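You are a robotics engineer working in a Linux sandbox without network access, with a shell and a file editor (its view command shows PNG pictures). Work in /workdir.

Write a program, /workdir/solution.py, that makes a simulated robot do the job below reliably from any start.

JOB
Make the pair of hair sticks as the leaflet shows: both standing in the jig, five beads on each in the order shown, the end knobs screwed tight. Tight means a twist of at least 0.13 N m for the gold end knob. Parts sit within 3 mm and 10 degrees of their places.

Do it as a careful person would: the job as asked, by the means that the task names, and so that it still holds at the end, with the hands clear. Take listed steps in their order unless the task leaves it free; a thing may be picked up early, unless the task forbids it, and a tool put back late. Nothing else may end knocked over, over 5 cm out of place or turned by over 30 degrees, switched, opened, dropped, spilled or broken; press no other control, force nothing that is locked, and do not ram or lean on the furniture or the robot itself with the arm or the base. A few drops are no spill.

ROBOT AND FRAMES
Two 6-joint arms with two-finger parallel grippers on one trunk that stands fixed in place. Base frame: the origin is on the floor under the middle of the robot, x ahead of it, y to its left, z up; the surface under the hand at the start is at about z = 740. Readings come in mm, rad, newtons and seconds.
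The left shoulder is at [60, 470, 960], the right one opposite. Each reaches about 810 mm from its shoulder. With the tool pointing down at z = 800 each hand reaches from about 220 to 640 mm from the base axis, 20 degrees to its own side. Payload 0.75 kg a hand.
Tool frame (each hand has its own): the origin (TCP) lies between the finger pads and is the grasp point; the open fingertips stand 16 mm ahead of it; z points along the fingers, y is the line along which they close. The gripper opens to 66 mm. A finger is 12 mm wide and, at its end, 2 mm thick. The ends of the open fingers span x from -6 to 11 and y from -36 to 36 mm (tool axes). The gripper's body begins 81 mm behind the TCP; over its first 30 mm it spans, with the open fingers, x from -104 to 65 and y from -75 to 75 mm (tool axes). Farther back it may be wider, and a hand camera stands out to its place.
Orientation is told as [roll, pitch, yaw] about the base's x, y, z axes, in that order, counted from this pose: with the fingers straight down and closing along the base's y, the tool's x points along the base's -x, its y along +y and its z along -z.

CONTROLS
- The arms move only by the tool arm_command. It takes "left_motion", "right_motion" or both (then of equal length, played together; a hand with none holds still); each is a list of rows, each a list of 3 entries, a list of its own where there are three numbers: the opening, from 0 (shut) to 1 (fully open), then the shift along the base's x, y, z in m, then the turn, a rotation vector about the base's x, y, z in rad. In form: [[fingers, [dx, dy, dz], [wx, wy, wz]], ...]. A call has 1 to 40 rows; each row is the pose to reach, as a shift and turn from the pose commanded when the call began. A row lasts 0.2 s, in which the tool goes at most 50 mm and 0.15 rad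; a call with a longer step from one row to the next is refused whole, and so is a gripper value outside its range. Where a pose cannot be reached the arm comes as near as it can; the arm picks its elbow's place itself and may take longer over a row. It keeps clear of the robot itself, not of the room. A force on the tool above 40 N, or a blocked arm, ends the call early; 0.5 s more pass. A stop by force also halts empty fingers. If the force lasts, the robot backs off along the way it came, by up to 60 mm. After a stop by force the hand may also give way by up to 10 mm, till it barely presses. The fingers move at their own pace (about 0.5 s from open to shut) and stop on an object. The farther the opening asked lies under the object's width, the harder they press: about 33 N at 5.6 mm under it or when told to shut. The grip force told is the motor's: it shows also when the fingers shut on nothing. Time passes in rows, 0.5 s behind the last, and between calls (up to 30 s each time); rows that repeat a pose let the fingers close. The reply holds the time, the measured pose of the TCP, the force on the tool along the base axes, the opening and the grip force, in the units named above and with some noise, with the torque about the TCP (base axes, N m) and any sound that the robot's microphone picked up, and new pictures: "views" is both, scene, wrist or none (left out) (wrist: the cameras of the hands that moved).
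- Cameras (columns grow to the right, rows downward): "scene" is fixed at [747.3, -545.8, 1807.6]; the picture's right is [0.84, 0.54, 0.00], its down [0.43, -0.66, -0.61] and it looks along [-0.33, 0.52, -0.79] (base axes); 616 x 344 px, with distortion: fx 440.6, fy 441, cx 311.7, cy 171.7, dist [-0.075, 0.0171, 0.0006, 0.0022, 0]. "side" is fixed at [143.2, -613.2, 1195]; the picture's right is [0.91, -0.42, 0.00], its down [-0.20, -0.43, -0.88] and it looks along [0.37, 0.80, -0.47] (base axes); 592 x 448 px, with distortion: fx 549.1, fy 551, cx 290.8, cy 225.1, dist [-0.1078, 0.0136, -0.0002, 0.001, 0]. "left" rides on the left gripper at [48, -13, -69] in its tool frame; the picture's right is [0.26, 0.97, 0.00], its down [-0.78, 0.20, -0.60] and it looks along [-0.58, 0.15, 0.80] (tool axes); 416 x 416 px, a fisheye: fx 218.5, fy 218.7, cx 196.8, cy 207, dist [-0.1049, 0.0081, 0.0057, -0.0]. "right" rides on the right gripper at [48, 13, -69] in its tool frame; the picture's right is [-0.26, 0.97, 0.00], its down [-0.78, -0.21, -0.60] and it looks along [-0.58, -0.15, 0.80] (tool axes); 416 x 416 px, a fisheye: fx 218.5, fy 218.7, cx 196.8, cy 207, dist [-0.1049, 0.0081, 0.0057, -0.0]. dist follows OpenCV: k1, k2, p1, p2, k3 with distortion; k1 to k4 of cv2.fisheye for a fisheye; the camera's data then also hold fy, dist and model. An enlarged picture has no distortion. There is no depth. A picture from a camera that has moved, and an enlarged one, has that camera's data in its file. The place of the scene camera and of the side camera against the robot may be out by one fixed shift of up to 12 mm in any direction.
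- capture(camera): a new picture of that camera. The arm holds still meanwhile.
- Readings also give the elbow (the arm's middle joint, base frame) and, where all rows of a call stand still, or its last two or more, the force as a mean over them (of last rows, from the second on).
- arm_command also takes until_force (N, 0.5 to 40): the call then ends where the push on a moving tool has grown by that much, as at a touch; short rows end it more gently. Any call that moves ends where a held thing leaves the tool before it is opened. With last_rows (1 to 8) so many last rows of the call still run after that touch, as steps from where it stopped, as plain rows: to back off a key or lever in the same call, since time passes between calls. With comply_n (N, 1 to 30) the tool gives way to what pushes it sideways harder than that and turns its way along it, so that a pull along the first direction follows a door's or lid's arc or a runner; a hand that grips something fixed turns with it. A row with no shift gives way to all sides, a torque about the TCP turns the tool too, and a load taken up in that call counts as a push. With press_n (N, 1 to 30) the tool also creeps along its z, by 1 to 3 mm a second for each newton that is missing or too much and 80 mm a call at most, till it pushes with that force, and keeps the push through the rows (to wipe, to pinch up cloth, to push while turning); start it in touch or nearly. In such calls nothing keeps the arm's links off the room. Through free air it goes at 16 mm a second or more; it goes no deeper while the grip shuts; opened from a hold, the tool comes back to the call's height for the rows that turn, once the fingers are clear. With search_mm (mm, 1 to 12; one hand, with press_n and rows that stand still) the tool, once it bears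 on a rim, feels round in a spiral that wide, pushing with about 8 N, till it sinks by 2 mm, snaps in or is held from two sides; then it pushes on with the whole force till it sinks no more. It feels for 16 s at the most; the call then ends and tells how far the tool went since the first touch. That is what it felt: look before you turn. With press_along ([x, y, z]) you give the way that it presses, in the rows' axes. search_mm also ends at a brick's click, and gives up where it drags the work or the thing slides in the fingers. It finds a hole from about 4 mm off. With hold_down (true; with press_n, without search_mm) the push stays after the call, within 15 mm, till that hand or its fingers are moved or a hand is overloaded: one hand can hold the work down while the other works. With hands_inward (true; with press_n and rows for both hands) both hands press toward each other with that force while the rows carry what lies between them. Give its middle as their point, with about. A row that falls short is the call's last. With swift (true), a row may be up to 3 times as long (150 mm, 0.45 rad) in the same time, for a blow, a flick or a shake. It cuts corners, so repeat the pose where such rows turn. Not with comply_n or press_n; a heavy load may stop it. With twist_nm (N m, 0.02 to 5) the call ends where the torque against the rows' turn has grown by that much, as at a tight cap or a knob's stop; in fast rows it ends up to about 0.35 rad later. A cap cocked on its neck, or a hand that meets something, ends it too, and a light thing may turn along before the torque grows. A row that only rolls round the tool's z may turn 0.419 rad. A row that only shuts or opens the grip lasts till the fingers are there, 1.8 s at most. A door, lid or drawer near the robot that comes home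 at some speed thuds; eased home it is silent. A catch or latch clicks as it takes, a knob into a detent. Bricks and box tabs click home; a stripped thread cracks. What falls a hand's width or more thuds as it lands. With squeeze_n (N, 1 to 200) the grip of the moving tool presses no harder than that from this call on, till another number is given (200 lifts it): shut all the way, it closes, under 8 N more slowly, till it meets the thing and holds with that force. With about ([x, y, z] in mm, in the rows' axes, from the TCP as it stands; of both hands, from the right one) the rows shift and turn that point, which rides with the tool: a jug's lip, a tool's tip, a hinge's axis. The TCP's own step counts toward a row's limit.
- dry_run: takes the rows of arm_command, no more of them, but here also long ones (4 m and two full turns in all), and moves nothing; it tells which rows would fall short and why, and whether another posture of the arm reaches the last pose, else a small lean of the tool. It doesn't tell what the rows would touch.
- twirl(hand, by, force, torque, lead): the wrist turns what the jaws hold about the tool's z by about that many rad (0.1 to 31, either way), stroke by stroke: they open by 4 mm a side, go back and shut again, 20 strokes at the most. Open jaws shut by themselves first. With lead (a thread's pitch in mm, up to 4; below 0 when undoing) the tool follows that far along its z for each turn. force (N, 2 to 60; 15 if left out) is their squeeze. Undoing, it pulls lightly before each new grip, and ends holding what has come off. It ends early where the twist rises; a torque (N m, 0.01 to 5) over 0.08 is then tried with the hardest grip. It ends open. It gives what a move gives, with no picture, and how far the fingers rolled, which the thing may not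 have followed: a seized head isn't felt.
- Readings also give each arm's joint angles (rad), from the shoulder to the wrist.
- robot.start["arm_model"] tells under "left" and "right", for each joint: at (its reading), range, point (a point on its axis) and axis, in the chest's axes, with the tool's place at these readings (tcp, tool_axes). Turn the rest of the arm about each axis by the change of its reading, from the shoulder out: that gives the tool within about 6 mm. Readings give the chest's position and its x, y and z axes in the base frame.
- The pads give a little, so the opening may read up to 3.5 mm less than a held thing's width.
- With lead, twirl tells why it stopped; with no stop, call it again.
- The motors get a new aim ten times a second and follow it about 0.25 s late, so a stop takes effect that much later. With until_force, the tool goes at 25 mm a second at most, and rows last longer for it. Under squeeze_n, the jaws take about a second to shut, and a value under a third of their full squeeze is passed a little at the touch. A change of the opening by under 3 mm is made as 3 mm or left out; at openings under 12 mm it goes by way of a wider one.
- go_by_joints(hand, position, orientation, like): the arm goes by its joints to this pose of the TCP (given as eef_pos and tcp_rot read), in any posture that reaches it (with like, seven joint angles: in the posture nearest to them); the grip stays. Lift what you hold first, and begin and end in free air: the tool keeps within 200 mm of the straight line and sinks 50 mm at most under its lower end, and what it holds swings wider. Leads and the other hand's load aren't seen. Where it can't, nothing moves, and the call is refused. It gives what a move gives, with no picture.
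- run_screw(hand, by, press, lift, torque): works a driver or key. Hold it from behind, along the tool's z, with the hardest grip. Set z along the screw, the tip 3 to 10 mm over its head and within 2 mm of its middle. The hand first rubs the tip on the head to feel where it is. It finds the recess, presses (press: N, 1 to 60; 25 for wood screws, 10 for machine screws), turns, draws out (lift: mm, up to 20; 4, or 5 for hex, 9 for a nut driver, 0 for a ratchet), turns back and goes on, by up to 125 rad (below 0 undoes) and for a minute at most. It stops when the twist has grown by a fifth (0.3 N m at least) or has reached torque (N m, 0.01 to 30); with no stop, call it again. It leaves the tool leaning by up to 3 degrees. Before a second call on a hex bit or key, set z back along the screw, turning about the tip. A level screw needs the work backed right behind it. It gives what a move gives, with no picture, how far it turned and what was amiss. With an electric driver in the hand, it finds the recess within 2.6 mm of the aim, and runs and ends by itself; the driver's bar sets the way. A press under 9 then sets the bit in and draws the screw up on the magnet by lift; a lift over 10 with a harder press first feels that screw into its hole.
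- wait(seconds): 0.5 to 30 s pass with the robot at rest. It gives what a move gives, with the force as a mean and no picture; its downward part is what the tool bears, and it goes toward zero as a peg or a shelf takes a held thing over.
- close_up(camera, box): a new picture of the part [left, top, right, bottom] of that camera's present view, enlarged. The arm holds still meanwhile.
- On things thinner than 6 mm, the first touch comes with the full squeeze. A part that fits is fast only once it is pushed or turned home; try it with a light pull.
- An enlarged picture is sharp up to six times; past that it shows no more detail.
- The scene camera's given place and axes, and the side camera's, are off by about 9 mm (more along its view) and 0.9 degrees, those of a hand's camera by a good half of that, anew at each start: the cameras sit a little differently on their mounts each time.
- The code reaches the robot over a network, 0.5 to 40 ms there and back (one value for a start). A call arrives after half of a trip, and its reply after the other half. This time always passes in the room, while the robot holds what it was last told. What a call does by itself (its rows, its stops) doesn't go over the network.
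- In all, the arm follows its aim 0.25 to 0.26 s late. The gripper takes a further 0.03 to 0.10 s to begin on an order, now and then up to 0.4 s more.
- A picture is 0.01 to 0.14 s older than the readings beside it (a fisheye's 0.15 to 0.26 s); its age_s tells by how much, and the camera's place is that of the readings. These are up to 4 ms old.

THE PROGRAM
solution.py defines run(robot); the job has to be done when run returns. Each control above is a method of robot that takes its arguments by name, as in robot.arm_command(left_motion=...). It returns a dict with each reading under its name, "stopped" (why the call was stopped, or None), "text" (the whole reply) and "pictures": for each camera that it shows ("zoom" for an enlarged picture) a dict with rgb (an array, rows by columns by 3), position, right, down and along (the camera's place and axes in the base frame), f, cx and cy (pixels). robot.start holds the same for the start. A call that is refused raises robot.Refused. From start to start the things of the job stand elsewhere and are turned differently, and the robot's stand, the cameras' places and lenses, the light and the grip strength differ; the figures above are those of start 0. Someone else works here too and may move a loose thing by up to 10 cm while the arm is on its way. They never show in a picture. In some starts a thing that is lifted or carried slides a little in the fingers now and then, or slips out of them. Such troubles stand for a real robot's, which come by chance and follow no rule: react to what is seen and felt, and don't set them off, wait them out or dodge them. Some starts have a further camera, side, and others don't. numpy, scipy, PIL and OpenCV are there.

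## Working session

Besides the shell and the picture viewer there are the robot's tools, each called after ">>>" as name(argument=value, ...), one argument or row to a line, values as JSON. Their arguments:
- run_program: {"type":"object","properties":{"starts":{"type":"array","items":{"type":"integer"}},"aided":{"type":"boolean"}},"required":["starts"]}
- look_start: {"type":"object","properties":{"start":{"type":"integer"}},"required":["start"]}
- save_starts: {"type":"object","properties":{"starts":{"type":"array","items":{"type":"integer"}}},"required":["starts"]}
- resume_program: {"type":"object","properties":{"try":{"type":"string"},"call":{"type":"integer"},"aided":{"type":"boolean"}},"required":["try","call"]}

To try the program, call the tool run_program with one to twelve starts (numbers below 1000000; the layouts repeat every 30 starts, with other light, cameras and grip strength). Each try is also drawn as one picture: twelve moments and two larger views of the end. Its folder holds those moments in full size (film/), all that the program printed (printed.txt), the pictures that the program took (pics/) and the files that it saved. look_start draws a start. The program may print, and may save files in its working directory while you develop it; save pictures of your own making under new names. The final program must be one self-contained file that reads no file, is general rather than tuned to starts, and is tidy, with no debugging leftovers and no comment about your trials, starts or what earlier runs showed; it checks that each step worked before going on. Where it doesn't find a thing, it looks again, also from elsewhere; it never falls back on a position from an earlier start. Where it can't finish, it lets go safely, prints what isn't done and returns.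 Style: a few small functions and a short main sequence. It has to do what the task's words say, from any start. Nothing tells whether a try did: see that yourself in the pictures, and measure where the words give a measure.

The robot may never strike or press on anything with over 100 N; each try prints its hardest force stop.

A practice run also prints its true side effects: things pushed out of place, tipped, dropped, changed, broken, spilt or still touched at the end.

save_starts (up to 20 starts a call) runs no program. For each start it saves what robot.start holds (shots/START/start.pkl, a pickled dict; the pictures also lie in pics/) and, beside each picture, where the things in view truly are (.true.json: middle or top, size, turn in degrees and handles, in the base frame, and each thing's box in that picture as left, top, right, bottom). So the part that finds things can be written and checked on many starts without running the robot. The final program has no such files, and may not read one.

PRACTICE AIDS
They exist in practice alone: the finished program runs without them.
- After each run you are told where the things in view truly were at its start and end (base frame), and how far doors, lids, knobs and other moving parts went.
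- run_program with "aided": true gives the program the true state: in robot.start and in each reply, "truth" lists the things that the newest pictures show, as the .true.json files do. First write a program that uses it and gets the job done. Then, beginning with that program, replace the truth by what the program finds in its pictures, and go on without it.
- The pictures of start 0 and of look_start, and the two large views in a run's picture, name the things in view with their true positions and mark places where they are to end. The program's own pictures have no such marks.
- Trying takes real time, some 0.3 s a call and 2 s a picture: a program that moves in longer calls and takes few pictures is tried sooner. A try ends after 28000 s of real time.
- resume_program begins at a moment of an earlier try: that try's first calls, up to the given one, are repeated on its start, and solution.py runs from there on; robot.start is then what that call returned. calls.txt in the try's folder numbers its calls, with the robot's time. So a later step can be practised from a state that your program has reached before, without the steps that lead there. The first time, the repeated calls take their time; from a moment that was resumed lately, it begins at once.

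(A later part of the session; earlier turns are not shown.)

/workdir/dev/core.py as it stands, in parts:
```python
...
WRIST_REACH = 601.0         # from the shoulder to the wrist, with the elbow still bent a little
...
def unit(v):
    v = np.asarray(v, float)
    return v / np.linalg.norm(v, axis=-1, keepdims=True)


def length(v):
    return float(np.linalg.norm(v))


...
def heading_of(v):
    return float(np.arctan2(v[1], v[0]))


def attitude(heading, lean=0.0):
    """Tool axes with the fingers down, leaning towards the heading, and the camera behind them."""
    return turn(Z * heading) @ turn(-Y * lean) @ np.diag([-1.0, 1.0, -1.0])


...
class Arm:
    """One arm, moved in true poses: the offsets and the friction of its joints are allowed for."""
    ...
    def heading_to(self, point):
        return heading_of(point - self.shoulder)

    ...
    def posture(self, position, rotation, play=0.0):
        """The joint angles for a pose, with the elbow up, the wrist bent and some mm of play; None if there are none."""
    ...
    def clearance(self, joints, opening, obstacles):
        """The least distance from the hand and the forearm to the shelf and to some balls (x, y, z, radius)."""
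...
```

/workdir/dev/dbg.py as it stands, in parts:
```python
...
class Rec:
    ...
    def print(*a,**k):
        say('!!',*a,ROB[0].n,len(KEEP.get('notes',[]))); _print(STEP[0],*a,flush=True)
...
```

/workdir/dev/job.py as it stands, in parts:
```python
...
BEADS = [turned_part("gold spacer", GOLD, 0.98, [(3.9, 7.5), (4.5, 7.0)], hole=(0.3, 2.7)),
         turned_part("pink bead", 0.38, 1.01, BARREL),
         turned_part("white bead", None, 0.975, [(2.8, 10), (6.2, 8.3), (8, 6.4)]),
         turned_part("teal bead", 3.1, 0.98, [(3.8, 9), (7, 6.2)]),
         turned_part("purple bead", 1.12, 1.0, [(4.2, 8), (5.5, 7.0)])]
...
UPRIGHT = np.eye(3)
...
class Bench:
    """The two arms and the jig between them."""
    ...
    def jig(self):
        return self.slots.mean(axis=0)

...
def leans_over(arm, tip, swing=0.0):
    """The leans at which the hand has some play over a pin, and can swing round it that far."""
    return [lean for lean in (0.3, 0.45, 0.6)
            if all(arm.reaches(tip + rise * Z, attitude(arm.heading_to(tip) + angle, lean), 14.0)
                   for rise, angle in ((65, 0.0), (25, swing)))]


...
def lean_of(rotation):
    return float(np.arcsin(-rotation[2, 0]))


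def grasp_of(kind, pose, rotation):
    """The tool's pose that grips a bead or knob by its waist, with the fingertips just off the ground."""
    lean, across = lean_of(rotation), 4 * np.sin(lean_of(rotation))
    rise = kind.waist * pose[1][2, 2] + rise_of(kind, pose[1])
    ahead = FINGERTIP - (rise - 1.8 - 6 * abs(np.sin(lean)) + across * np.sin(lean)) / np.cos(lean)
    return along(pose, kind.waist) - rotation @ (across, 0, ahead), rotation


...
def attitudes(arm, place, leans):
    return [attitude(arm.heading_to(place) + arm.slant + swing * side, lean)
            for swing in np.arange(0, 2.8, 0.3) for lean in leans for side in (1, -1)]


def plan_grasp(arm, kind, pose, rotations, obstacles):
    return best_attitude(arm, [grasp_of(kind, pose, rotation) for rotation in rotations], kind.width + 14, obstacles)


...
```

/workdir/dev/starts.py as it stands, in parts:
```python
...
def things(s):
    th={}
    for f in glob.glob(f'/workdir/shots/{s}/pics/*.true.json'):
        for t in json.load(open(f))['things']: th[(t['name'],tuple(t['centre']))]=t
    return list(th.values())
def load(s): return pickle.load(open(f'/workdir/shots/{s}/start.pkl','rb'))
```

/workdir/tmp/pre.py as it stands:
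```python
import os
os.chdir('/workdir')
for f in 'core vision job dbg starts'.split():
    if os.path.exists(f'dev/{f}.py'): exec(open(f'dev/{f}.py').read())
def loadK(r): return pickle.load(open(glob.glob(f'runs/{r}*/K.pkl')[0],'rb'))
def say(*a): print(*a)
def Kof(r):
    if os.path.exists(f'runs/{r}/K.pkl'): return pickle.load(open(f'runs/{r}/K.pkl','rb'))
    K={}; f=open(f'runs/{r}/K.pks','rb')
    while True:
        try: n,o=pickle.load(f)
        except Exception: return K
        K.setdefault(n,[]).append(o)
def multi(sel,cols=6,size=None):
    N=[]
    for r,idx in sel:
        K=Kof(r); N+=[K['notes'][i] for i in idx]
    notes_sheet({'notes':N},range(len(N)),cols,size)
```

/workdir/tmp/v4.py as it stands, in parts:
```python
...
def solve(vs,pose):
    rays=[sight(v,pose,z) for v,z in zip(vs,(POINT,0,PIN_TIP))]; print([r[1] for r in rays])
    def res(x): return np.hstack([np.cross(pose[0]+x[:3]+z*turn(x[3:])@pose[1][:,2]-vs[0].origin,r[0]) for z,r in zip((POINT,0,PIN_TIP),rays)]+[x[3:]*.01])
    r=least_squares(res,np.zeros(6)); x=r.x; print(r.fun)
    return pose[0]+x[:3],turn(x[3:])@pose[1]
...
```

```bash
cd /workdir; grep -n "!!" runs/060_start134/say.txt runs/060_start146/say.txt runs/060_start149/say.txt | cut -c1-150; sed -n '/=== 2/,/=== 4/p' runs/060_start134/say.txt | cut -c1-140; cat > tmp/t44.py <<'EOF'
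exec(open('/workdir/tmp/pre.py').read())
sel=[]
for r in ('060_start134','060_start146'):
    K=Kof(r); N=K['notes']
    idx=[i for i,n in enumerate(N) if n[0]=='slot' and i>7]
    print(r,[(i,round(N[i][4],2)) for i in idx]); sel.append((r,idx if '134' in r else idx[3:7]))
multi(sel,6)
EOF
python3 tmp/t44.py
```

```text
runs/060_start134/say.txt:15:!! Trying again: a slot of the jig is not where it should be. 111 23
runs/060_start134/say.txt:40:!! Trying again: a slot of the jig is not where it should be. 196 54
runs/060_start134/say.txt:51:!! Trying again: a slot of the jig is not where it should be. 239 69
runs/060_start134/say.txt:62:!! Trying again: a slot of the jig is not where it should be. 288 84
runs/060_start134/say.txt:73:!! Trying again: a slot of the jig is not where it should be. 331 99
runs/060_start134/say.txt:84:!! Trying again: a slot of the jig is not where it should be. 372 114
runs/060_start134/say.txt:95:!! Trying again: a slot of the jig is not where it should be. 413 129
runs/060_start134/say.txt:379:!! END 3033.7 1297 307
runs/060_start146/say.txt:29:!! Trying again: a slot of the jig is not where it should be. 157 39
runs/060_start146/say.txt:237:!! Trying again: no loose end knob is to be seen. 864 203
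runs/060_start146/say.txt:304:!! END 2453.6 1060 224
runs/060_start149/say.txt:69:!! Trying again: the left arm finds no free way to [288.  63. 801.]. 284 72
runs/060_start149/say.txt:82:!! Trying again: the left arm finds no free way to [288.  63. 802.]. 332 85
runs/060_start149/say.txt:112:!! Trying again: the left arm finds no free way to [287.  63. 803.]. 438 112
runs/060_start149/say.txt:136:!! Trying again: the left arm finds no free way to [ 245. -129.  804.]. 525 138
runs/060_start149/say.txt:155:!! Trying again: the left arm finds no free way to [287.  63. 803.]. 590 155
runs/060_start149/say.txt:168:!! Trying again: no loose purple bead is to be seen. 667 170
runs/060_start149/say.txt:170:!! Trying again: no loose purple bead is to be seen. 709 175
runs/060_start149/say.txt:311:!! END 2603.1 1081 232
=== 2 standing the right stick in the jig 144.6 78 8
slot [411.2   30.78 818.19] [-0.47  0.17 -0.57]
stick [332.26 271.08 764.42] [-0.02 -1.    0.  ] 0.01 3
stick [332.29 269.66 763.8 ] [-0.02 -1.   -0.  ] 0.06 3
stick [332.33 269.33 797.99] [-0.02 -1.   -0.  ] 0.0 2
in hand [-25.83   0.64 -10.4 ] [-0.9   0.   -0.43]
stick [410.47  31.31 970.2 ] [-0.  0.  1.] 0.0 2
in hand [-25.8    0.98 -10.37] [-0.9   0.   -0.43]
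stick [411.12  30.52 947.38] [-0. -0.  1.] 0.0 2
in hand [-25.64   1.03 -10.13] [-0.9   0.   -0.43]
!! Trying again: a slot of the jig is not where it should be. 111 23
put [ 1.08 -1.26  0.04] [-1.2  1.1  3.3]
slot [410.98  30.95 818.27] [-0.69  0.34 -0.49]
stick [334.18 269.94 764.21] [-0.01 -1.    0.01] 0.19 3
stick [334.02 268.59 763.75] [-0.01 -1.   -0.  ] 0.07 3
stick [334.01 268.09 798.01] [-0.01 -1.   -0.  ] 0.0 2
in hand [-26.29   0.44 -10.35] [-0.9   0.   -0.43]
stick [410.4   31.5  968.03] [-0.01 -0.    1.  ] 0.0 2
in hand [-25.91   0.78 -10.25] [-0.9   0.   -0.45]
stick [410.88  29.3  947.06] [-0. -0.  1.] 0.0 2
in hand [-25.86   0.75 -10.26] [-0.89  0.   -0.45]
slot [411.08  30.95 818.27] held [-25.86   0.75 -10.26] [-0.89  0.   -0.45]
ease [0. 0. 0.] [-0.19  0.12 -0.35] [ 0.8 -1.9 -1.1] 9.7
down [ -0.23  -0.1  -68.04] [ 0.2 -3.  -1.6]
in slot [-0.2  -0.05 -0.14] 0.88
=== 3 standing the left stick in the jig 340.6 162 39
slot [412.62 110.99 818.69] [-0.52  0.4  -0.55]
stick [380.52 270.58 764.37] [-0.02 -1.    0.  ] 0.08 3
stick [380.5  269.29 764.22] [-0.02 -1.    0.  ] 0.1 3
stick [380.58 268.94 797.46] [-0.02 -1.    0.  ] 0.0 2
in hand [-26.46   0.97 -10.79] [-0.9   0.01 -0.44]
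stick [412.22 113.19 968.84] [ 0.   -0.01  1.  ] 0.0 2
in hand [-26.52   0.86 -10.69] [-0.9   0.   -0.44]
stick [413.33 110.98 951.78] [-0.  0.  1.] 0.0 2
in hand [-26.38   0.63 -10.21] [-0.9   0.01 -0.44]
!! Trying again: a slot of the jig is not where it should be. 196 54
put [ 1.11 -0.93 -0.3 ] [ 0.5 -1.3  5.9]
slot [412.7  110.69 818.72] [-0.44  0.11 -0.52]
stick [381.53 269.36 764.55] [-0.02 -1.    0.  ] 0.09 3
stick [381.37 268.15 763.91] [-0.02 -1.   -0.  ] 0.04 3
stick [382.61 268.87 797.02] [-0.02 -1.   -0.  ] 0.0 2
in hand [-25.51   0.84  -9.89] [-0.9   0.   -0.43]
stick [410.14 111.33 967.62] [-0.03 -0.01  1.  ] 0.0 2
in hand [-24.91   0.5  -10.2 ] [-0.89  0.   -0.46]
stick [412.61 111.26 950.64] [-0.    0.01  1.  ] 0.0 2
in hand [-24.8    0.77 -10.13] [-0.89  0.   -0.46]
!! Trying again: a slot of the jig is not where it should be. 239 69
put [ 1.5  -0.61  1.94] [-3.   1.2  4.3]
slot [413.07 110.53 818.27] [-0.06 -0.06 -0.97]
stick [383.42 270.05 764.37] [-0.01 -1.    0.  ] 0.05 3
stick [383.55 268.47 764.15] [-0.01 -1.    0.  ] 0.06 3
stick [383.39 269.11 797.47] [-0.01 -1.    0.  ] 0.0 2
in hand [-25.37   0.67 -10.54] [-0.9   0.   -0.44]
stick [411.57 111.49 967.11] [ 0.   -0.01  1.  ] 0.0 2
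in hand [-25.48   0.73 -10.56] [-0.9   0.   -0.43]
stick [412.87 110.42 948.31] [ 0. -0.  1.] 0.0 2
in hand [-25.46   0.92 -10.57] [-0.9   0.   -0.43]
!! Trying again: a slot of the jig is not where it should be. 288 84
put [ 1.63 -0.51  0.04] [-3.8  2.4  3.2]
slot [412.11 110.89 818.87] [-1.02  0.3  -0.37]
stick [385.69 269.36 764.15] [-0.01 -1.    0.  ] 0.03 3
stick [385.44 268.41 763.84] [-0. -1. -0.] 0.11 3
stick [385.88 268.34 796.59] [-0. -1. -0.] 0.0 2
in hand [-26.06   0.56  -9.85] [-0.9   0.01 -0.43]
stick [411.87 111.55 967.59] [-0.01  0.    1.  ] 0.0 2
in hand [-26.07   0.94  -9.93] [-0.9   0.01 -0.43]
stick [413.52 110.09 948.66] [ 0.   -0.01  1.  ] 0.0 2
in hand [-26.04   0.88  -9.7 ] [-0.91  0.   -0.43]
!! Trying again: a slot of the jig is not where it should be. 331 99
put [ 0.63  0.28 -0.1 ] [-2.3  0.4  5.4]
slot [412.35 110.86 818.98] [-0.79  0.27 -0.26]
stick [386.71 270.39 764.13] [-0.01 -1.    0.  ] 0.02 3
stick [387.01 268.41 763.82] [-0.01 -1.    0.  ] 0.12 3
stick [387.94 267.88 797.33] [-0.01 -1.   -0.  ] 0.0 2
in hand [-25.62   0.55 -10.18] [-0.9   0.   -0.43]
stick [411.87 111.57 968.59] [-0. -0.  1.] 0.0 2
in hand [-25.52   0.82 -10.18] [-0.9   0.   -0.43]
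stick [413.78 110.58 948.7 ] [ 0. -0.  1.] 0.0 2
in hand [-25.55   0.49  -9.99] [-0.9   0.   -0.43]
!! Trying again: a slot of the jig is not where it should be. 372 114
put [ 0.18 -0.68  0.04] [-2.   0.3  2.2]
slot [412.33 110.93 818.82] [-0.81  0.34 -0.42]
stick [388.54 268.91 764.41] [-0. -1.  0.] 0.03 3
stick [388.43 268.18 764.02] [-0. -1. -0.] 0.06 3
stick [389.75 267.41 797.72] [-0.   -1.    0.01] 0.0 2
in hand [-25.27   0.41 -10.59] [-0.9  -0.   -0.44]
stick [411.45 113.17 969.38] [0. 0. 1.] 0.0 2
in hand [-25.25   0.86 -10.5 ] [-0.9   0.   -0.44]
stick [413.14 111.4  948.69] [ 0. -0.  1.] 0.0 2
in hand [-25.18   0.78 -10.2 ] [-0.9   0.   -0.43]
!! Trying again: a slot of the jig is not where it should be. 413 129
put [ 0.74 -0.13  0.07] [-0.4  0.3  1.4]
slot [411.63 110.88 819.27] [-1.51  0.29  0.03]
stick [388.91 270.15 764.2 ] [-0. -1.  0.] 0.06 3
stick [389.   268.65 764.19] [-0. -1.  0.] 0.07 3
stick [388.56 268.98 796.13] [ 0. -1.  0.] 0.0 2
in hand [-26.12   0.59  -8.66] [-0.9   0.   -0.44]
stick [410.51 113.26 969.53] [0.01 0.   1.  ] 0.0 2
in hand [-26.26   0.9   -8.49] [-0.9   0.01 -0.43]
stick [411.69 110.97 948.18] [ 0. -0.  1.] 0.0 2
in hand [-26.27   0.96  -8.55] [-0.9   0.   -0.43]
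slot [411.95 110.64 819.27] held [-26.27   0.96  -8.55] [-0.9   0.   -0.43]
ease [0. 0. 0.] [-0.22  0.98  0.59] [-0.3  3.4 -1.1] 9.7
down [ -0.02  -0.18 -68.44] [-1.4  0.1 -0.6]
in slot [ 0.43 -0.65  0.94] 0.88
=== 4 threading the right gold spacer 1085.6 468 145
060_start134 [(8, 0.93), (9, 0.96), (22, 0.0), (23, 0.92), (24, 0.97), (37, 0.98), (39, 0.92), (40, 0.96), (53, 0.0), (54, 0.92), (55, 0.96), (68, 0.0), (69, 0.95), (70, 0.96), (83, 0.0), (84, 0.93), (85, 0.96), (98, 0.0), (99, 0.93), (100, 0.96), (113, 0.0), (114, 0.92), (115, 0.96), (128, 0.0), (129, 0.92), (130, 0.95), (143, 0.99)]
060_start146 [(8, 0.9), (9, 0.91), (22, 0.93), (24, 0.92), (25, 0.93), (38, 0.0), (39, 0.92), (40, 0.95), (53, 0.9)]
```

View /workdir/tmp/m.png

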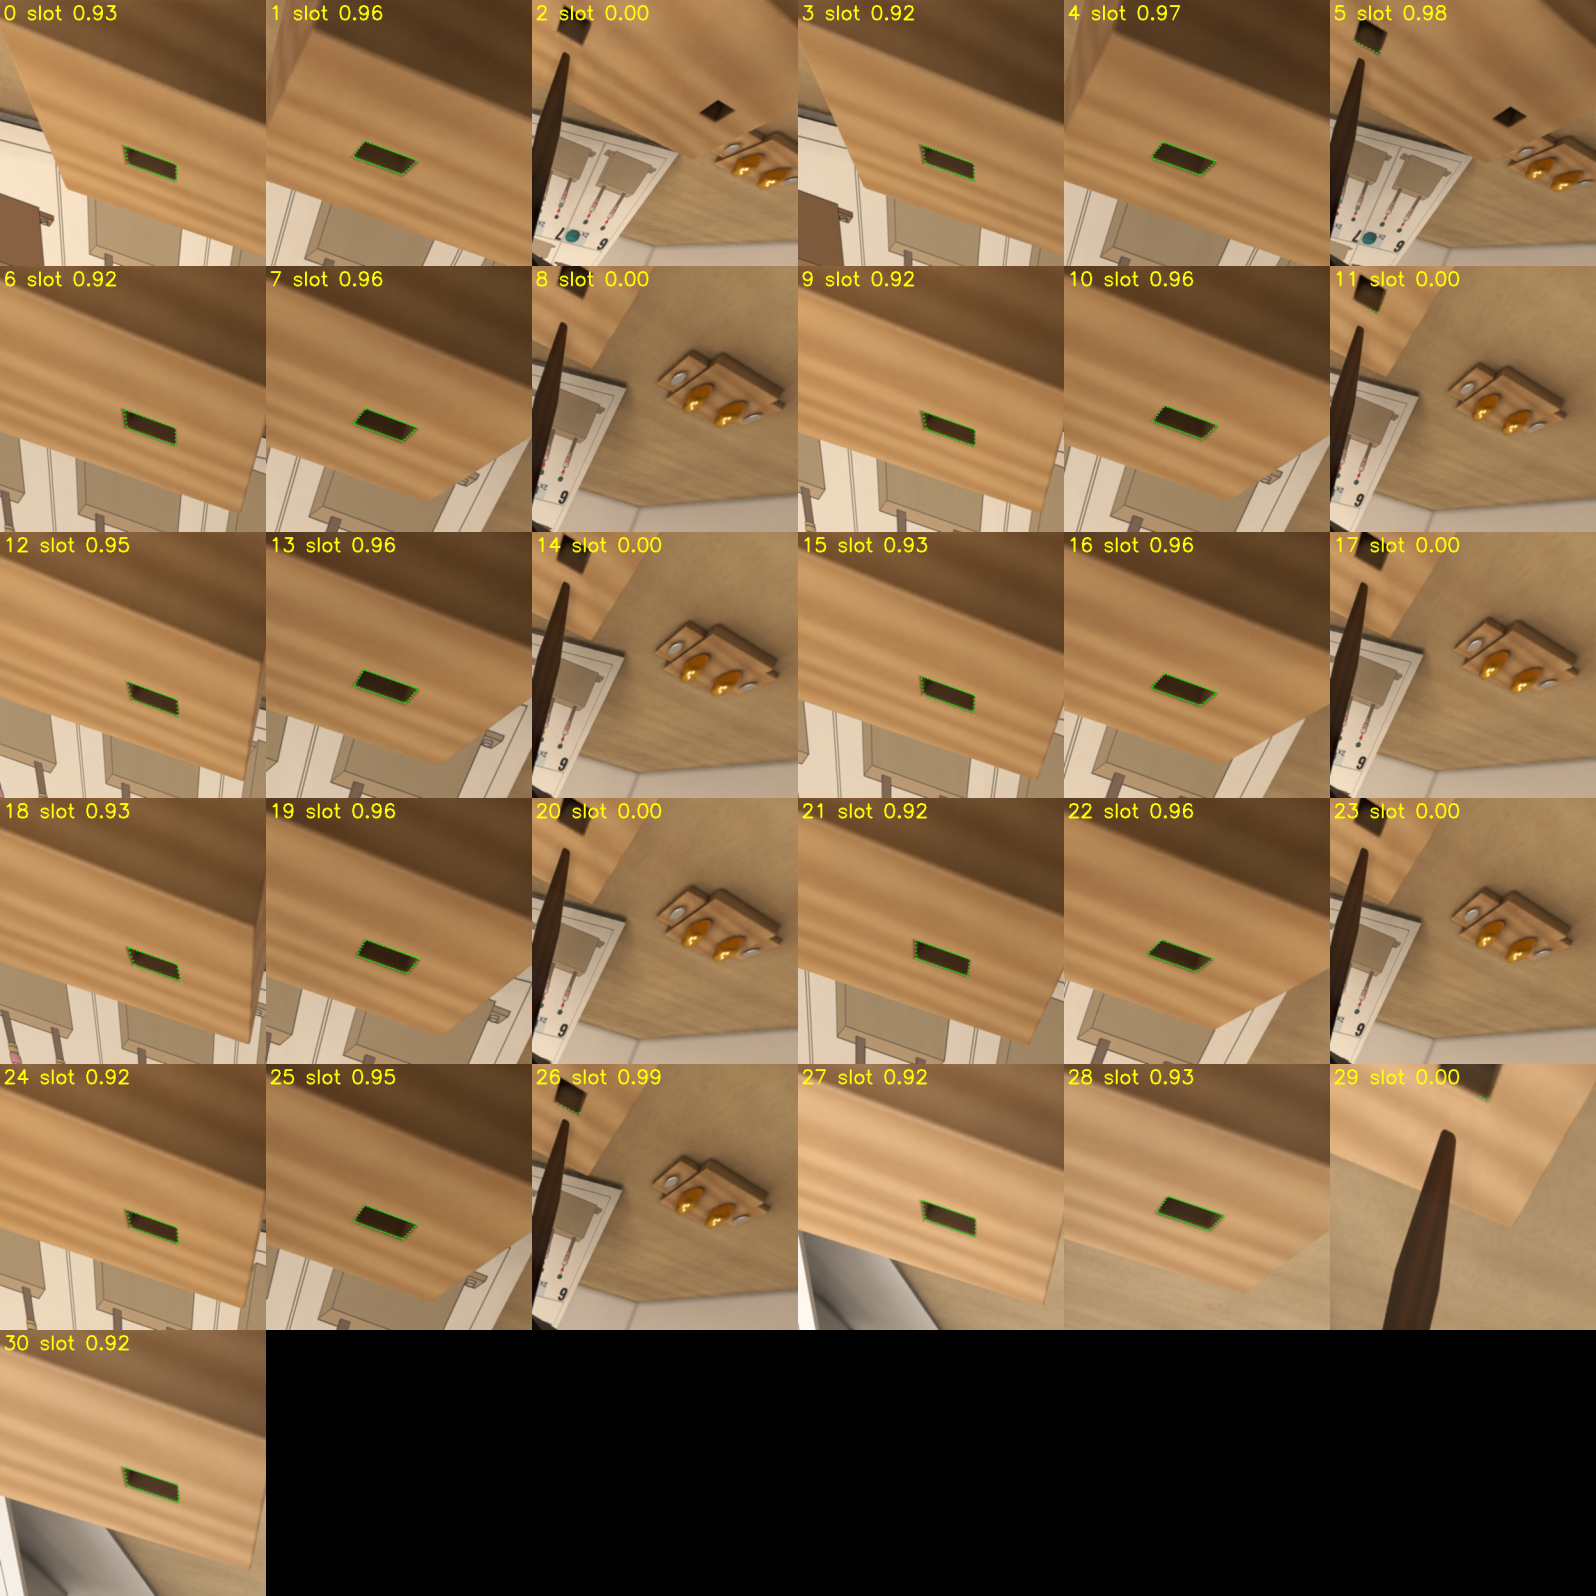

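```bash
cd /workdir; cat > tmp/t45.py <<'EOF'
import glob,re,numpy as np
np.set_printoptions(precision=2,suppress=True)
D=[];E=[]
for f in sorted(glob.glob('runs/04[234]_*/say.txt')+glob.glob('runs/060_*/say.txt')):
    a=None;L=open(f).read().split('\n')
    for i,l in enumerate(L):
        if l.startswith('slot'):
            v=np.array(re.findall(r'\[([^\]]*)\]',l)[0].split(),float)
            if 'held' in l:
                D.append(v-a); E.append(sum(1 for x in L[i+1:i+8] if x.startswith('ease')))
            else: a=v
D=np.array(D); print(len(D),D.mean(0),D.std(0),abs(D).max(0),np.bincount(E))
EOF
python3 tmp/t45.py; sed -n '66,72p;132,138p;163,176p' runs/060_start149/say.txt | cut -c1-140;  sed -n '232,242p' runs/060_start146/say.txt | cut -c1-140; cat > tmp/t44.py <<'EOF'
exec(open('/workdir/tmp/pre.py').read())
multi([('060_start149',range(165,179)),('060_start146',range(199,207))],8)
EOF
python3 tmp/t44.py
```

```text
76 [-0.38 -0.11  0.  ] [0.38 0.21 0.  ] [1.29 0.6  0.  ] [ 0 69  4  2  0  1]
held [ 0.95 -0.   11.81] [ 0.59  0.55 11.85] [ 0.01 -0.02  1.  ] 0.84 16.2
put [ 0.56  0.94 -0.78] [-0.4 -3.3 -0.3]
seen pink bead [289.58  60.92 744.67] 0.0 0.0 [1.05 0.  ]
!! Trying again: the left arm finds no free way to [288.  63. 801.]. 284 72
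seen pink bead [285.85 -52.32 748.77] 0.0 0.0 [ 1.05 -0.04]
seen pink bead [288.03 -54.64 747.47] 0.0 0.0 [1.02 0.  ]
near [287.8  -54.08 748.35] 0.85
down [ -0.27   0.46 -30.46] [-1.9  3.7 -1.6] 16.8
on pin [-0.01  0.02 -1.48] 0.83 [ 4.83 -0.88 -0.02]
=== 11 threading the left teal bead 1153.0 516 136
seen teal bead [ 242.05 -133.6   747.68] 0.0 0.0 [1.02]
!! Trying again: the left arm finds no free way to [ 245. -129.  804.]. 525 138
seen teal bead [ 242.4  -133.44  747.08] 0.0 0.0 [0.97]
seen teal bead [ 243.69 -134.25  749.04] 0.0 0.0 [1.08]
ease [0. 0. 0.] [ 0.13 -0.32 -0.34] [ 0.4  0.1 -0.4] 14.7
down [  0.34  -0.41 -15.77] [-0.8  1.3 -1.6] 14.7
on pin [ 0.22 -0.62 -0.52] 0.93 [4.96 0.4  0.65]
=== 13 threading the left purple bead 1407.9 630 166
the left arm finds no free way to [287.  64. 802.]
!! Trying again: no loose purple bead is to be seen. 667 170
the left arm finds no free way to [287.  62. 802.]
!! Trying again: no loose purple bead is to be seen. 709 175
seen purple bead [287.4   60.4  743.54] 0.0 0.0 [0.   1.05]
seen purple bead [288.43  59.72 744.2 ] 0.0 0.0 [0.   1.05]
near [288.6   59.67 743.75] 0.89
at [-0.09 -0.36  0.27] [ 1.59  0.27 13.78]
held [ 1.59  0.   13.78] [ 1.28  0.62 13.82] [ 0. -0.  1.] 0.87 14.7
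tip [363.97 114.9  937.39] [ 0.52 -0.61 -0.41] 3 [0.03, 0.03, 0.01]
gap [ 0.66  0.35 -0.67] 0.45
on pin [-0.27  0.81 -0.7 ] 0.91 [ 4.92  0.28 -0.89]
knob is on True
=== 15 screwing on the left end knob 1852.0 823 191
there is no room over the end knob
!! Trying again: no loose end knob is to be seen. 864 203
seen end knob [487.94 340.27 754.08] 0.0 0.0 [0.41 0.91 0.59]
seen end knob [488.48 342.43 756.19] 0.0 0.0 [0.32 0.9  0.7 ]
near [488.57 342.73 756.39] 0.92
at [-0.5  -0.01  0.76] [ 0.65  0.49 11.25]
held [ 0.65  0.   11.25] [ 0.53  0.67 11.37] [ 0.02 -0.01  1.  ] 0.79 14.9
```

View /workdir/tmp/m.png

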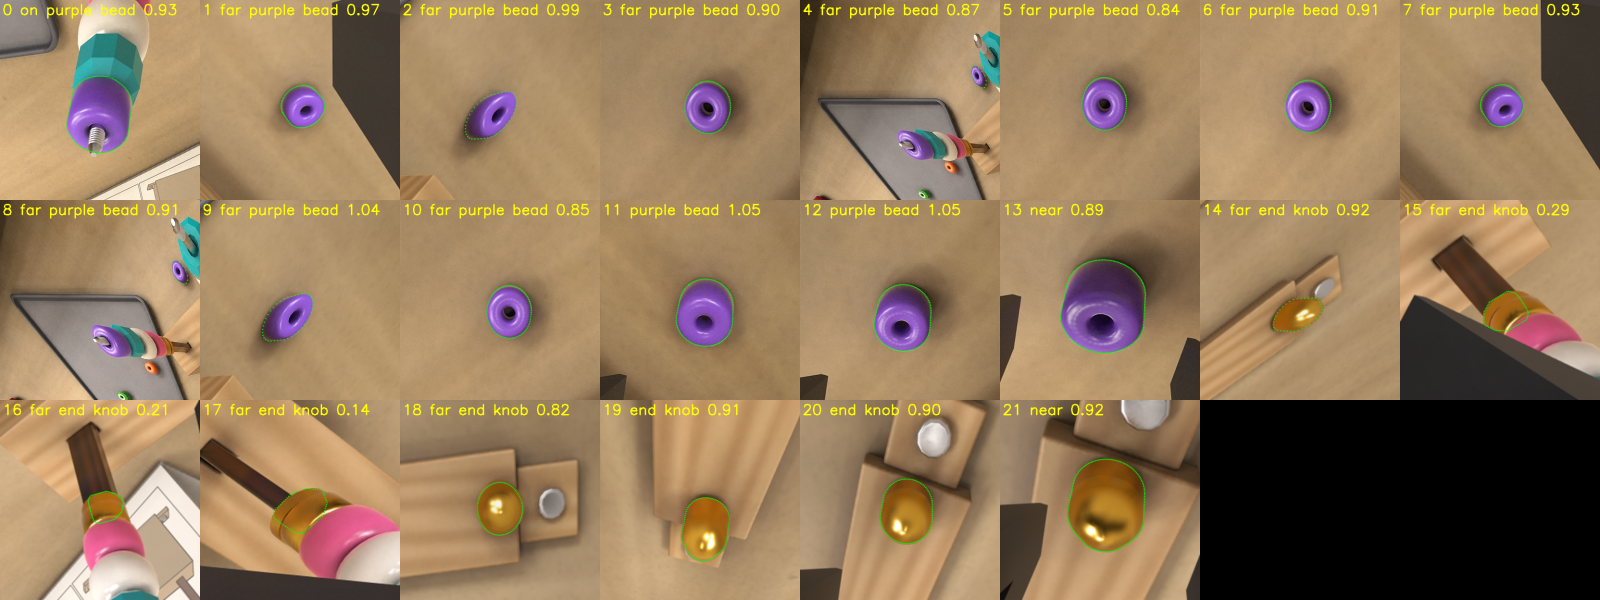

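```bash
cd /workdir; cat > tmp/bn.py <<'EOF'
exec(open('/workdir/tmp/pre.py').read())
def bench_of(path):
    n,st,more=pickle.load(open('runs/'+path,'rb')); arms=[]
    for d in st:
        a=Arm.__new__(Arm); a.__dict__.update(d); a.slant=0.; arms.append(a)
    b=Bench.__new__(Bench); b.left,b.right=arms; b.slots=more['slots']; b.setbacks=0; b.last_seen={}
    return b
EOF
cat > tmp/t46.py <<'EOF'
exec(open('/workdir/tmp/bn.py').read())
b=bench_of('060_start149/ck_5.pkl'); L=b.left; ob=b.obstacles; k=BEADS[1]
p=np.array([289.6,60.9,744.7]); print(b.slots)
r=plan_grasp(L,k,(p,UPRIGHT),attitudes(L,p,leans_over(L,b.tip(0))),ob)
g=grasp_of(k,(p,UPRIGHT),r)[0]; print(g,lean_of(r),heading_of(r[:,1])-np.pi/2,L.heading_to(p))
for h in range(0,260,20):
    j=L.posture(g+h*Z,r); print(h,None if j is None else round(L.clearance(j,32,ob),1),end='; ')
print()
b=bench_of('060_start145/ck_13.pkl'); L=b.left
for pin in (0,1):
    tip=b.tip(pin); print(tip,leans_over(L,tip),leans_over(L,tip,0.8))
    for lean in (0.6,0.68,0.75):
        print(lean,[round(WRIST_REACH-length(tip+rise*Z-L.hand_length*attitude(L.heading_to(tip)+a,lean)[:,2]-L.shoulder)) for rise,a in ((65,0),(25,0.8),(25,0.6),(25,0.4),(10,0.8))])
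print(L.hand_length)
EOF
python3 tmp/t46.py
```

```text
[[363.39  34.22 817.32]
 [363.74 114.94 819.06]]
[288.42  63.   756.49] 0.3 -1.059370637667411 -1.059370637667411
0 3.1; 20 3.1; 40 3.1; 60 3.1; 80 3.1; 100 3.1; 120 7.0; 140 22.6; 160 32.4; 180 36.3; 200 41.7; 220 50.3; 240 61.0; 
[546.47  57.95 937.02] [0.6] []
0.6 [37, 12, 28, 40, 16]
0.68 [52, 22, 40, 54, 26]
0.75 [65, 30, 50, 65, 34]
[543.64 137.87 936.84] [0.3, 0.45, 0.6] [0.3, 0.45, 0.6]
0.6 [84, 60, 76, 88, 64]
0.68 [99, 70, 88, 102, 74]
0.75 [113, 78, 98, 114, 82]
199.8106353525757
```

```bash
cd /workdir; cat > tmp/t47.py <<'EOF'
exec(open('/workdir/tmp/bn.py').read())
b=bench_of('060_start149/ck_5.pkl'); L,R=b.left,b.right; ob=b.obstacles; k=BEADS[1]
def room(a,p,leans):
    r=plan_grasp(a,k,(p,UPRIGHT),attitudes(a,p,leans),ob)
    if r is None: return -1
    g=grasp_of(k,(p,UPRIGHT),r)[0]
    return min(a.clearance(a.posture(g+h*Z,r),32,ob) for h in (0,45,90))
for y in (0,24,48,72,96,120,150):
    print(y,' | '.join('%3d %3d'%(room(L,np.array([x,y,747.]),(0.3,0.45,0.6)),room(R,np.array([x,y,747.]),(0.3,))) for x in (240,252,264,276,288,300)),flush=True)
EOF
time python3 tmp/t47.py; grep "^seen" runs/060_start149/say.txt | awk '{print $2,$4,$5,$6}' | grep -v " -[0-9]" | head -40 | tr '\n' ';'
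```

```text
0  10  15 |  10   9 |  -1   6 |  11   8 |   9  10 |  10   8
24   7   7 |   6  -1 |  -1  -1 |  -1   5 |   6   4 |   4   3
48  10   8 |  -1  -1 |  -1  -1 |  -1  -1 |   5   7 |   3  -1
72  11   9 |  -1  -1 |  -1  -1 |  -1  -1 |  -1  -1 |   8  -1
96   8  -1 |  -1  -1 |  -1  -1 |  -1  -1 |   5   4 |   6  -1
120   7  -1 |   5  -1 |  -1  -1 |  12  -1 |   7   3 |  -1  -1
150  13  -1 |  12  -1 |  10  -1 |  11  -1 |   9  -1 |  12  -1
gold [251.38 24.16 742.49];gold [252.39 22.13 741.24];pink [289.58 60.92 744.67];pink [289.6 61.01 744.81];pink [288.19 61.33 743.47];pink [289.28 58.83 744.06];white [287.61 60.87 747.3;white [287.18 60.77 746.4;white [287.08 60.56 746.48];purple [288.43 60.39 744.72];purple [287.4 60.4 743.54];purple [288.43 59.72 744.2;end [440.13 313.28 759.28];end [439.93 311.02 759.25];end [436.04 271.12 755.99];end [435.98 271.42 757.39];
real	0m15.087s
user	0m15.119s
sys	0m0.076s
```

```bash
cd /workdir; cat > tmp/t48.py <<'EOF'
exec(open('/workdir/tmp/bn.py').read())
rows=[]
for p in sorted(glob.glob('runs/04[234]_*/ck_1.pkl')+glob.glob('runs/060_*/ck_1.pkl')):
    s=int(p.split('start')[1].split('/')[0]); b=bench_of(p[5:])
    st=[t for t in things(s%30) if 'stick' in t['name']]
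    x=max(t['centre'][0] for t in st)+36; y=st[0]['centre'][1]-222
    true=np.array([x,y]); m=b.jig[:2]; d=b.right.shift[:2]   # left reckoning - right reckoning
    L,R=b.left,b.right
    pl=np.cross(Z,b.jig-L.points[0])[:2]; pr=np.cross(Z,b.jig-R.points[0])[:2]
    a,be=np.linalg.solve(np.c_[pl,-pr],-d)
    sl=b.slots[1]-b.slots[0]; ang=heading_of(sl)-np.pi/2
    rows.append(np.r_[s,true,m-true,m+a*pl-true,m-ang*pl-true,m+(a-ang)/2*pl-true,a*1000,-ang*1000,be*1000])
A=np.array(rows); print(np.round(A).astype(int)); print(A.mean(0)); print(A.std(0)); print(abs(A).max(0)); print(L.axes[0],L.points[0])
EOF
python3 tmp/t48.py
```

```text
[[ 61 522  80   8   4   3  -2   4   0   3  -1 -13 -10 -23]
 [ 62 422  80   4   2   0  -2   2   0   1  -1 -11  -4  14]
 [ 63 422  80 -12  -4  -3   4  -8  -1  -6   2  24  10  -4]
 [ 65 472  80   5   5   2   2  -1  -1   1   1  -7 -14  11]
 [ 68 372 130   3   4   1   2  -2   0  -1   1  -6 -14  -3]
 [ 70 422  80  -6  -7   2   0  -1  -2   0  -1  20  12  -7]
 [ 73 422  80   9   3   3  -2   5  -1   4  -1 -14 -11  23]
 [ 79 372 180   6   6   1   1   2   2   1   1 -17 -14 -10]
 [100 422  80  -6  -6   1   0  -1  -2   0  -1  19  13  -6]
 [101 422  80  -5 -10   2  -4   4  -2   3  -3  16  21  -5]
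 [103 422  80   8   4   3  -2   5   0   4  -1 -15 -10  24]
 [ 92 422  80   3   2  -1  -1   0   0   0  -1 -10  -8  14]
 [ 93 422  80 -11  -5  -3   3  -8  -2  -5   0  22   8  -6]
 [ 96 422 180   7   4   5   2   4   0   4   1  -7 -11  11]
 [ 97 422  80   3   6  -1   3  -2   2  -1   2  -9 -12  25]
 [ 99 372 180   1   3   1   2  -1   0   0   1  -2  -8   0]
 [104 422  80 -10 -10   1   0  -2  -3   0  -2  26  20  -5]
 [105 522  80  -1   2   1   4  -2   0  -1   2   5  -4   8]
 [106 422  80   1  10  -4   5  -7   3  -5   4 -13 -19   2]
 [107 422  80  -3   1  -1   2  -4   0  -2   1   5  -3   3]
 [108 472 130   3   0   4   0   3  -1   3   0   1  -2 -22]
 [110 472 180   3   5  -1  -2   0   1   0   0 -16 -10  -4]
 [111 422  80   3   4  -2   0  -1   1  -1   0 -11  -9   5]
 [112 472  80  -2   3  -3   3  -3   2  -3   3  -1  -2 -22]
 [113 522  80   7  14  -2   2  -1   4  -2   3 -26 -23   6]
 [114 372 130   4   2   0  -2   3   1   1  -1 -13  -4 -18]
 [123 422  80 -12  -5  -2   3  -9  -3  -6   0  24   7  -6]
 [ 95 472  80   4   5   2   3  -1  -1   1   1  -5 -13  12]
 [120 472  80  -4 -12   4  -3   4  -3   4  -3  21  22  18]
 [124 472 130  11   0   6  -5  10   0   8  -3 -13  -1  12]
 [125 472  80   4   5   2   2   1   1   1   1  -6 -10  11]
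 [132 422  80  -3  -5   2  -1   1  -1   1  -1  12  11 -12]
 [134 422  80 -10  -9   1   0  -2  -3  -1  -2  25  18  -5]
 [137 422  80  -3   1  -1   2  -3   1  -2   2   4   1   3]
 [140 472 180   4   5  -1  -2   1   0   0  -1 -16 -11  -5]
 [145 522  80  23  17   7  -3  12   3  10   0 -41 -29 -12]
 [146 422  80   3   7   0   4  -3   1  -2   3  -7 -16   6]
 [147 422 130  -6 -10   2  -2   1  -3   1  -3  23  19  -1]
 [148 422  80   0  -2   3   1   1  -1   2   0   8   2  -1]
 [149 372  80  -9  -4  -5  -2  -4  -1  -5  -1   8  11  24]]
[106.92 437.    98.75   0.58   0.86   0.67   0.39  -0.13  -0.26   0.27   0.06  -0.42  -2.4    1.34]
[25.57 40.62 34.8   7.07  6.44  2.72  2.45  4.28  1.67  3.35  1.64 16.   12.74 12.54]
[149.   522.   180.    22.86  17.3    7.43   5.06  12.02   3.53   9.72   3.73  41.4   29.09  24.78]
[ 0.  0. -1.] [ 60.  470.  911.9]
```

```bash
cd /workdir; cat > tmp/t49.py <<'EOF'
exec(open('/workdir/tmp/bn.py').read())
b=bench_of('060_start147/ck_1.pkl'); L,R=b.left,b.right; R.shift=np.zeros(3); L.shift=np.zeros(3)
J=set()
for s in range(30):
    st=[t for t in things(s) if 'stick' in t['name']]
    J.add((round(max(t['centre'][0] for t in st)+36),round(st[0]['centre'][1]-222)))
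print(sorted(J))
opts=[(2.1,.55,215),(2.1,.65,215),(2.1,.65,260),(1.9,.55,215),(1.9,.65,240),(2.1,.75,260),(1.9,.75,280)]
for x,y in sorted(J|{(522,130),(522,180)}):
    for dy in (-40,40):
        tip=np.array([x,y+dy,937.]); row=[]
        for h,lean,d in opts:
            r=attitude(L.heading_to(tip)+h,lean); p=tip+d*r@unit(R.mount[0])
            m=WRIST_REACH-length(p-R.hand_length*r[:,2]-R.shoulder)
            row.append('%4d%s'%(m,' ' if R.posture(p,r,3.) is not None else '*'))
        print(x,y+dy,*row,leans_over(L,tip),leans_over(L,tip,.8))
EOF
python3 tmp/t49.py; grep -h "^stereo" runs/060_*/say.txt
```

```text
[(372, 80), (372, 130), (372, 180), (422, 80), (422, 130), (422, 180), (472, 80), (472, 130), (472, 180), (522, 80)]
372 40  219   257   280   209   257   322   314  [0.3, 0.45, 0.6] [0.3, 0.45, 0.6]
372 120  163   199   227   156   206   266   268  [0.3, 0.45, 0.6] [0.3, 0.45, 0.6]
372 90  185   222   248   176   226   288   286  [0.3, 0.45, 0.6] [0.3, 0.45, 0.6]
372 170  123   159   188   121   172   226   236  [0.3, 0.45, 0.6] [0.3, 0.45, 0.6]
372 140  147   183   212   142   193   250   255  [0.3, 0.45, 0.6] [0.3, 0.45, 0.6]
372 220   81   115   146    84   136   181   202  [0.3, 0.45, 0.6] [0.3, 0.45, 0.6]
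422 40  194   230   255   196   248   293   311  [0.3, 0.45, 0.6] [0.3, 0.45, 0.6]
422 120  136   170   198   141   194   234   259  [0.3, 0.45, 0.6] [0.3, 0.45, 0.6]
422 90  159   194   221   162   215   258   279  [0.3, 0.45, 0.6] [0.3, 0.45, 0.6]
422 170   95   128   157   104   157   192   222  [0.3, 0.45, 0.6] [0.3, 0.45, 0.6]
422 140  120   154   182   127   179   218   245  [0.3, 0.45, 0.6] [0.3, 0.45, 0.6]
422 220   51    82   112    64   117   144   182  [0.3, 0.45, 0.6] [0.3, 0.45, 0.6]
472 40  158   191   216   172   224   250   288  [0.3, 0.45, 0.6] [0.45, 0.6]
472 120  100   132   159   116   168   191   233  [0.3, 0.45, 0.6] [0.3, 0.45, 0.6]
472 90  123   155   181   138   190   215   254  [0.3, 0.45, 0.6] [0.3, 0.45, 0.6]
472 170   59    89   117    78   130   148   194  [0.3, 0.45, 0.6] [0.3, 0.45, 0.6]
472 140   84   115   143   101   153   174   218  [0.3, 0.45, 0.6] [0.3, 0.45, 0.6]
472 220   14    43    70    37    87    99   150  [0.3, 0.45, 0.6] [0.3, 0.45, 0.6]
522 40  116   146   169   139   189   199   251  [0.6] [0.6]
522 120   59    87   112    83   133   141   195  [0.3, 0.45, 0.6] [0.3, 0.45, 0.6]
522 90   82   110   135   105   155   164   217  [0.45, 0.6] [0.45, 0.6]
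522 170   18    45    71    45    94    98   154  [0.3, 0.45, 0.6] [0.3, 0.45, 0.6]
522 140   43    71    96    68   118   124   179  [0.3, 0.45, 0.6] [0.3, 0.45, 0.6]
522 220  -25*    0*   25     3*   51    50   110  [0.3, 0.45, 0.6] [0.3, 0.45, 0.6]
stereo [ 1.79 -1.1  -0.94] [0.01 0.47 1.11] 0.65
stereo [ 1.24 -0.67 -1.47] [0.11 0.12 0.38] 0.64
stereo [ 0.21  0.04 -0.26] [-0.53 -0.28 -1.  ] 0.61
stereo [ 0.7  -0.26 -0.86] [ 0.65 -0.51 -0.64] 0.66
stereo [ 0.05 -0.28 -0.17] [-0.13 -0.51 -1.18] 0.72
stereo [ 2.67 -1.39 -3.17] [-0.77  0.86  1.27] 0.71
stereo [ 1.86 -1.46 -0.93] [0.61 0.11 0.98] 0.69
stereo [ 1.93 -1.5  -0.96] [-0.41  0.   -0.39] 0.72
stereo [ 1.31 -1.13 -0.62] [0.26 0.16 0.65] 0.61
stereo [ 1.34 -1.08 -1.23] [-1.16  0.81  0.63] 0.63
stereo [ 1.01 -0.77 -0.5 ] [0.83 0.01 0.97] 0.65
stereo [ 2.47 -2.26 -1.58] [-0.57  1.16  1.89] 0.65
stereo [ 1.68 -1.64 -1.56] [-0.01 -0.68 -1.21] 0.62
stereo [ 0.91 -1.08 -0.46] [-0.04 -0.56 -1.11] 0.62
stereo [ 1.77 -1.23 -2.46] [ 0.63 -0.18  0.15] 0.67
stereo [ 0.48 -0.18  0.05] [ 1.39 -1.71 -1.66] 0.58
stereo [ 1.54 -1.32 -1.15] [-0.77  0.03 -0.62] 0.64
stereo [ 0.96 -0.7  -1.14] [-0.12  0.47  1.07] 0.66
stereo [ 1.2  -0.65 -1.02] [-0.95  0.58  0.46] 0.66
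stereo [ 0.83 -1.16 -1.53] [0.41 0.2  0.71] 0.63
stereo [ 1.75 -1.62 -1.56] [0.8  0.13 0.82] 0.66
```

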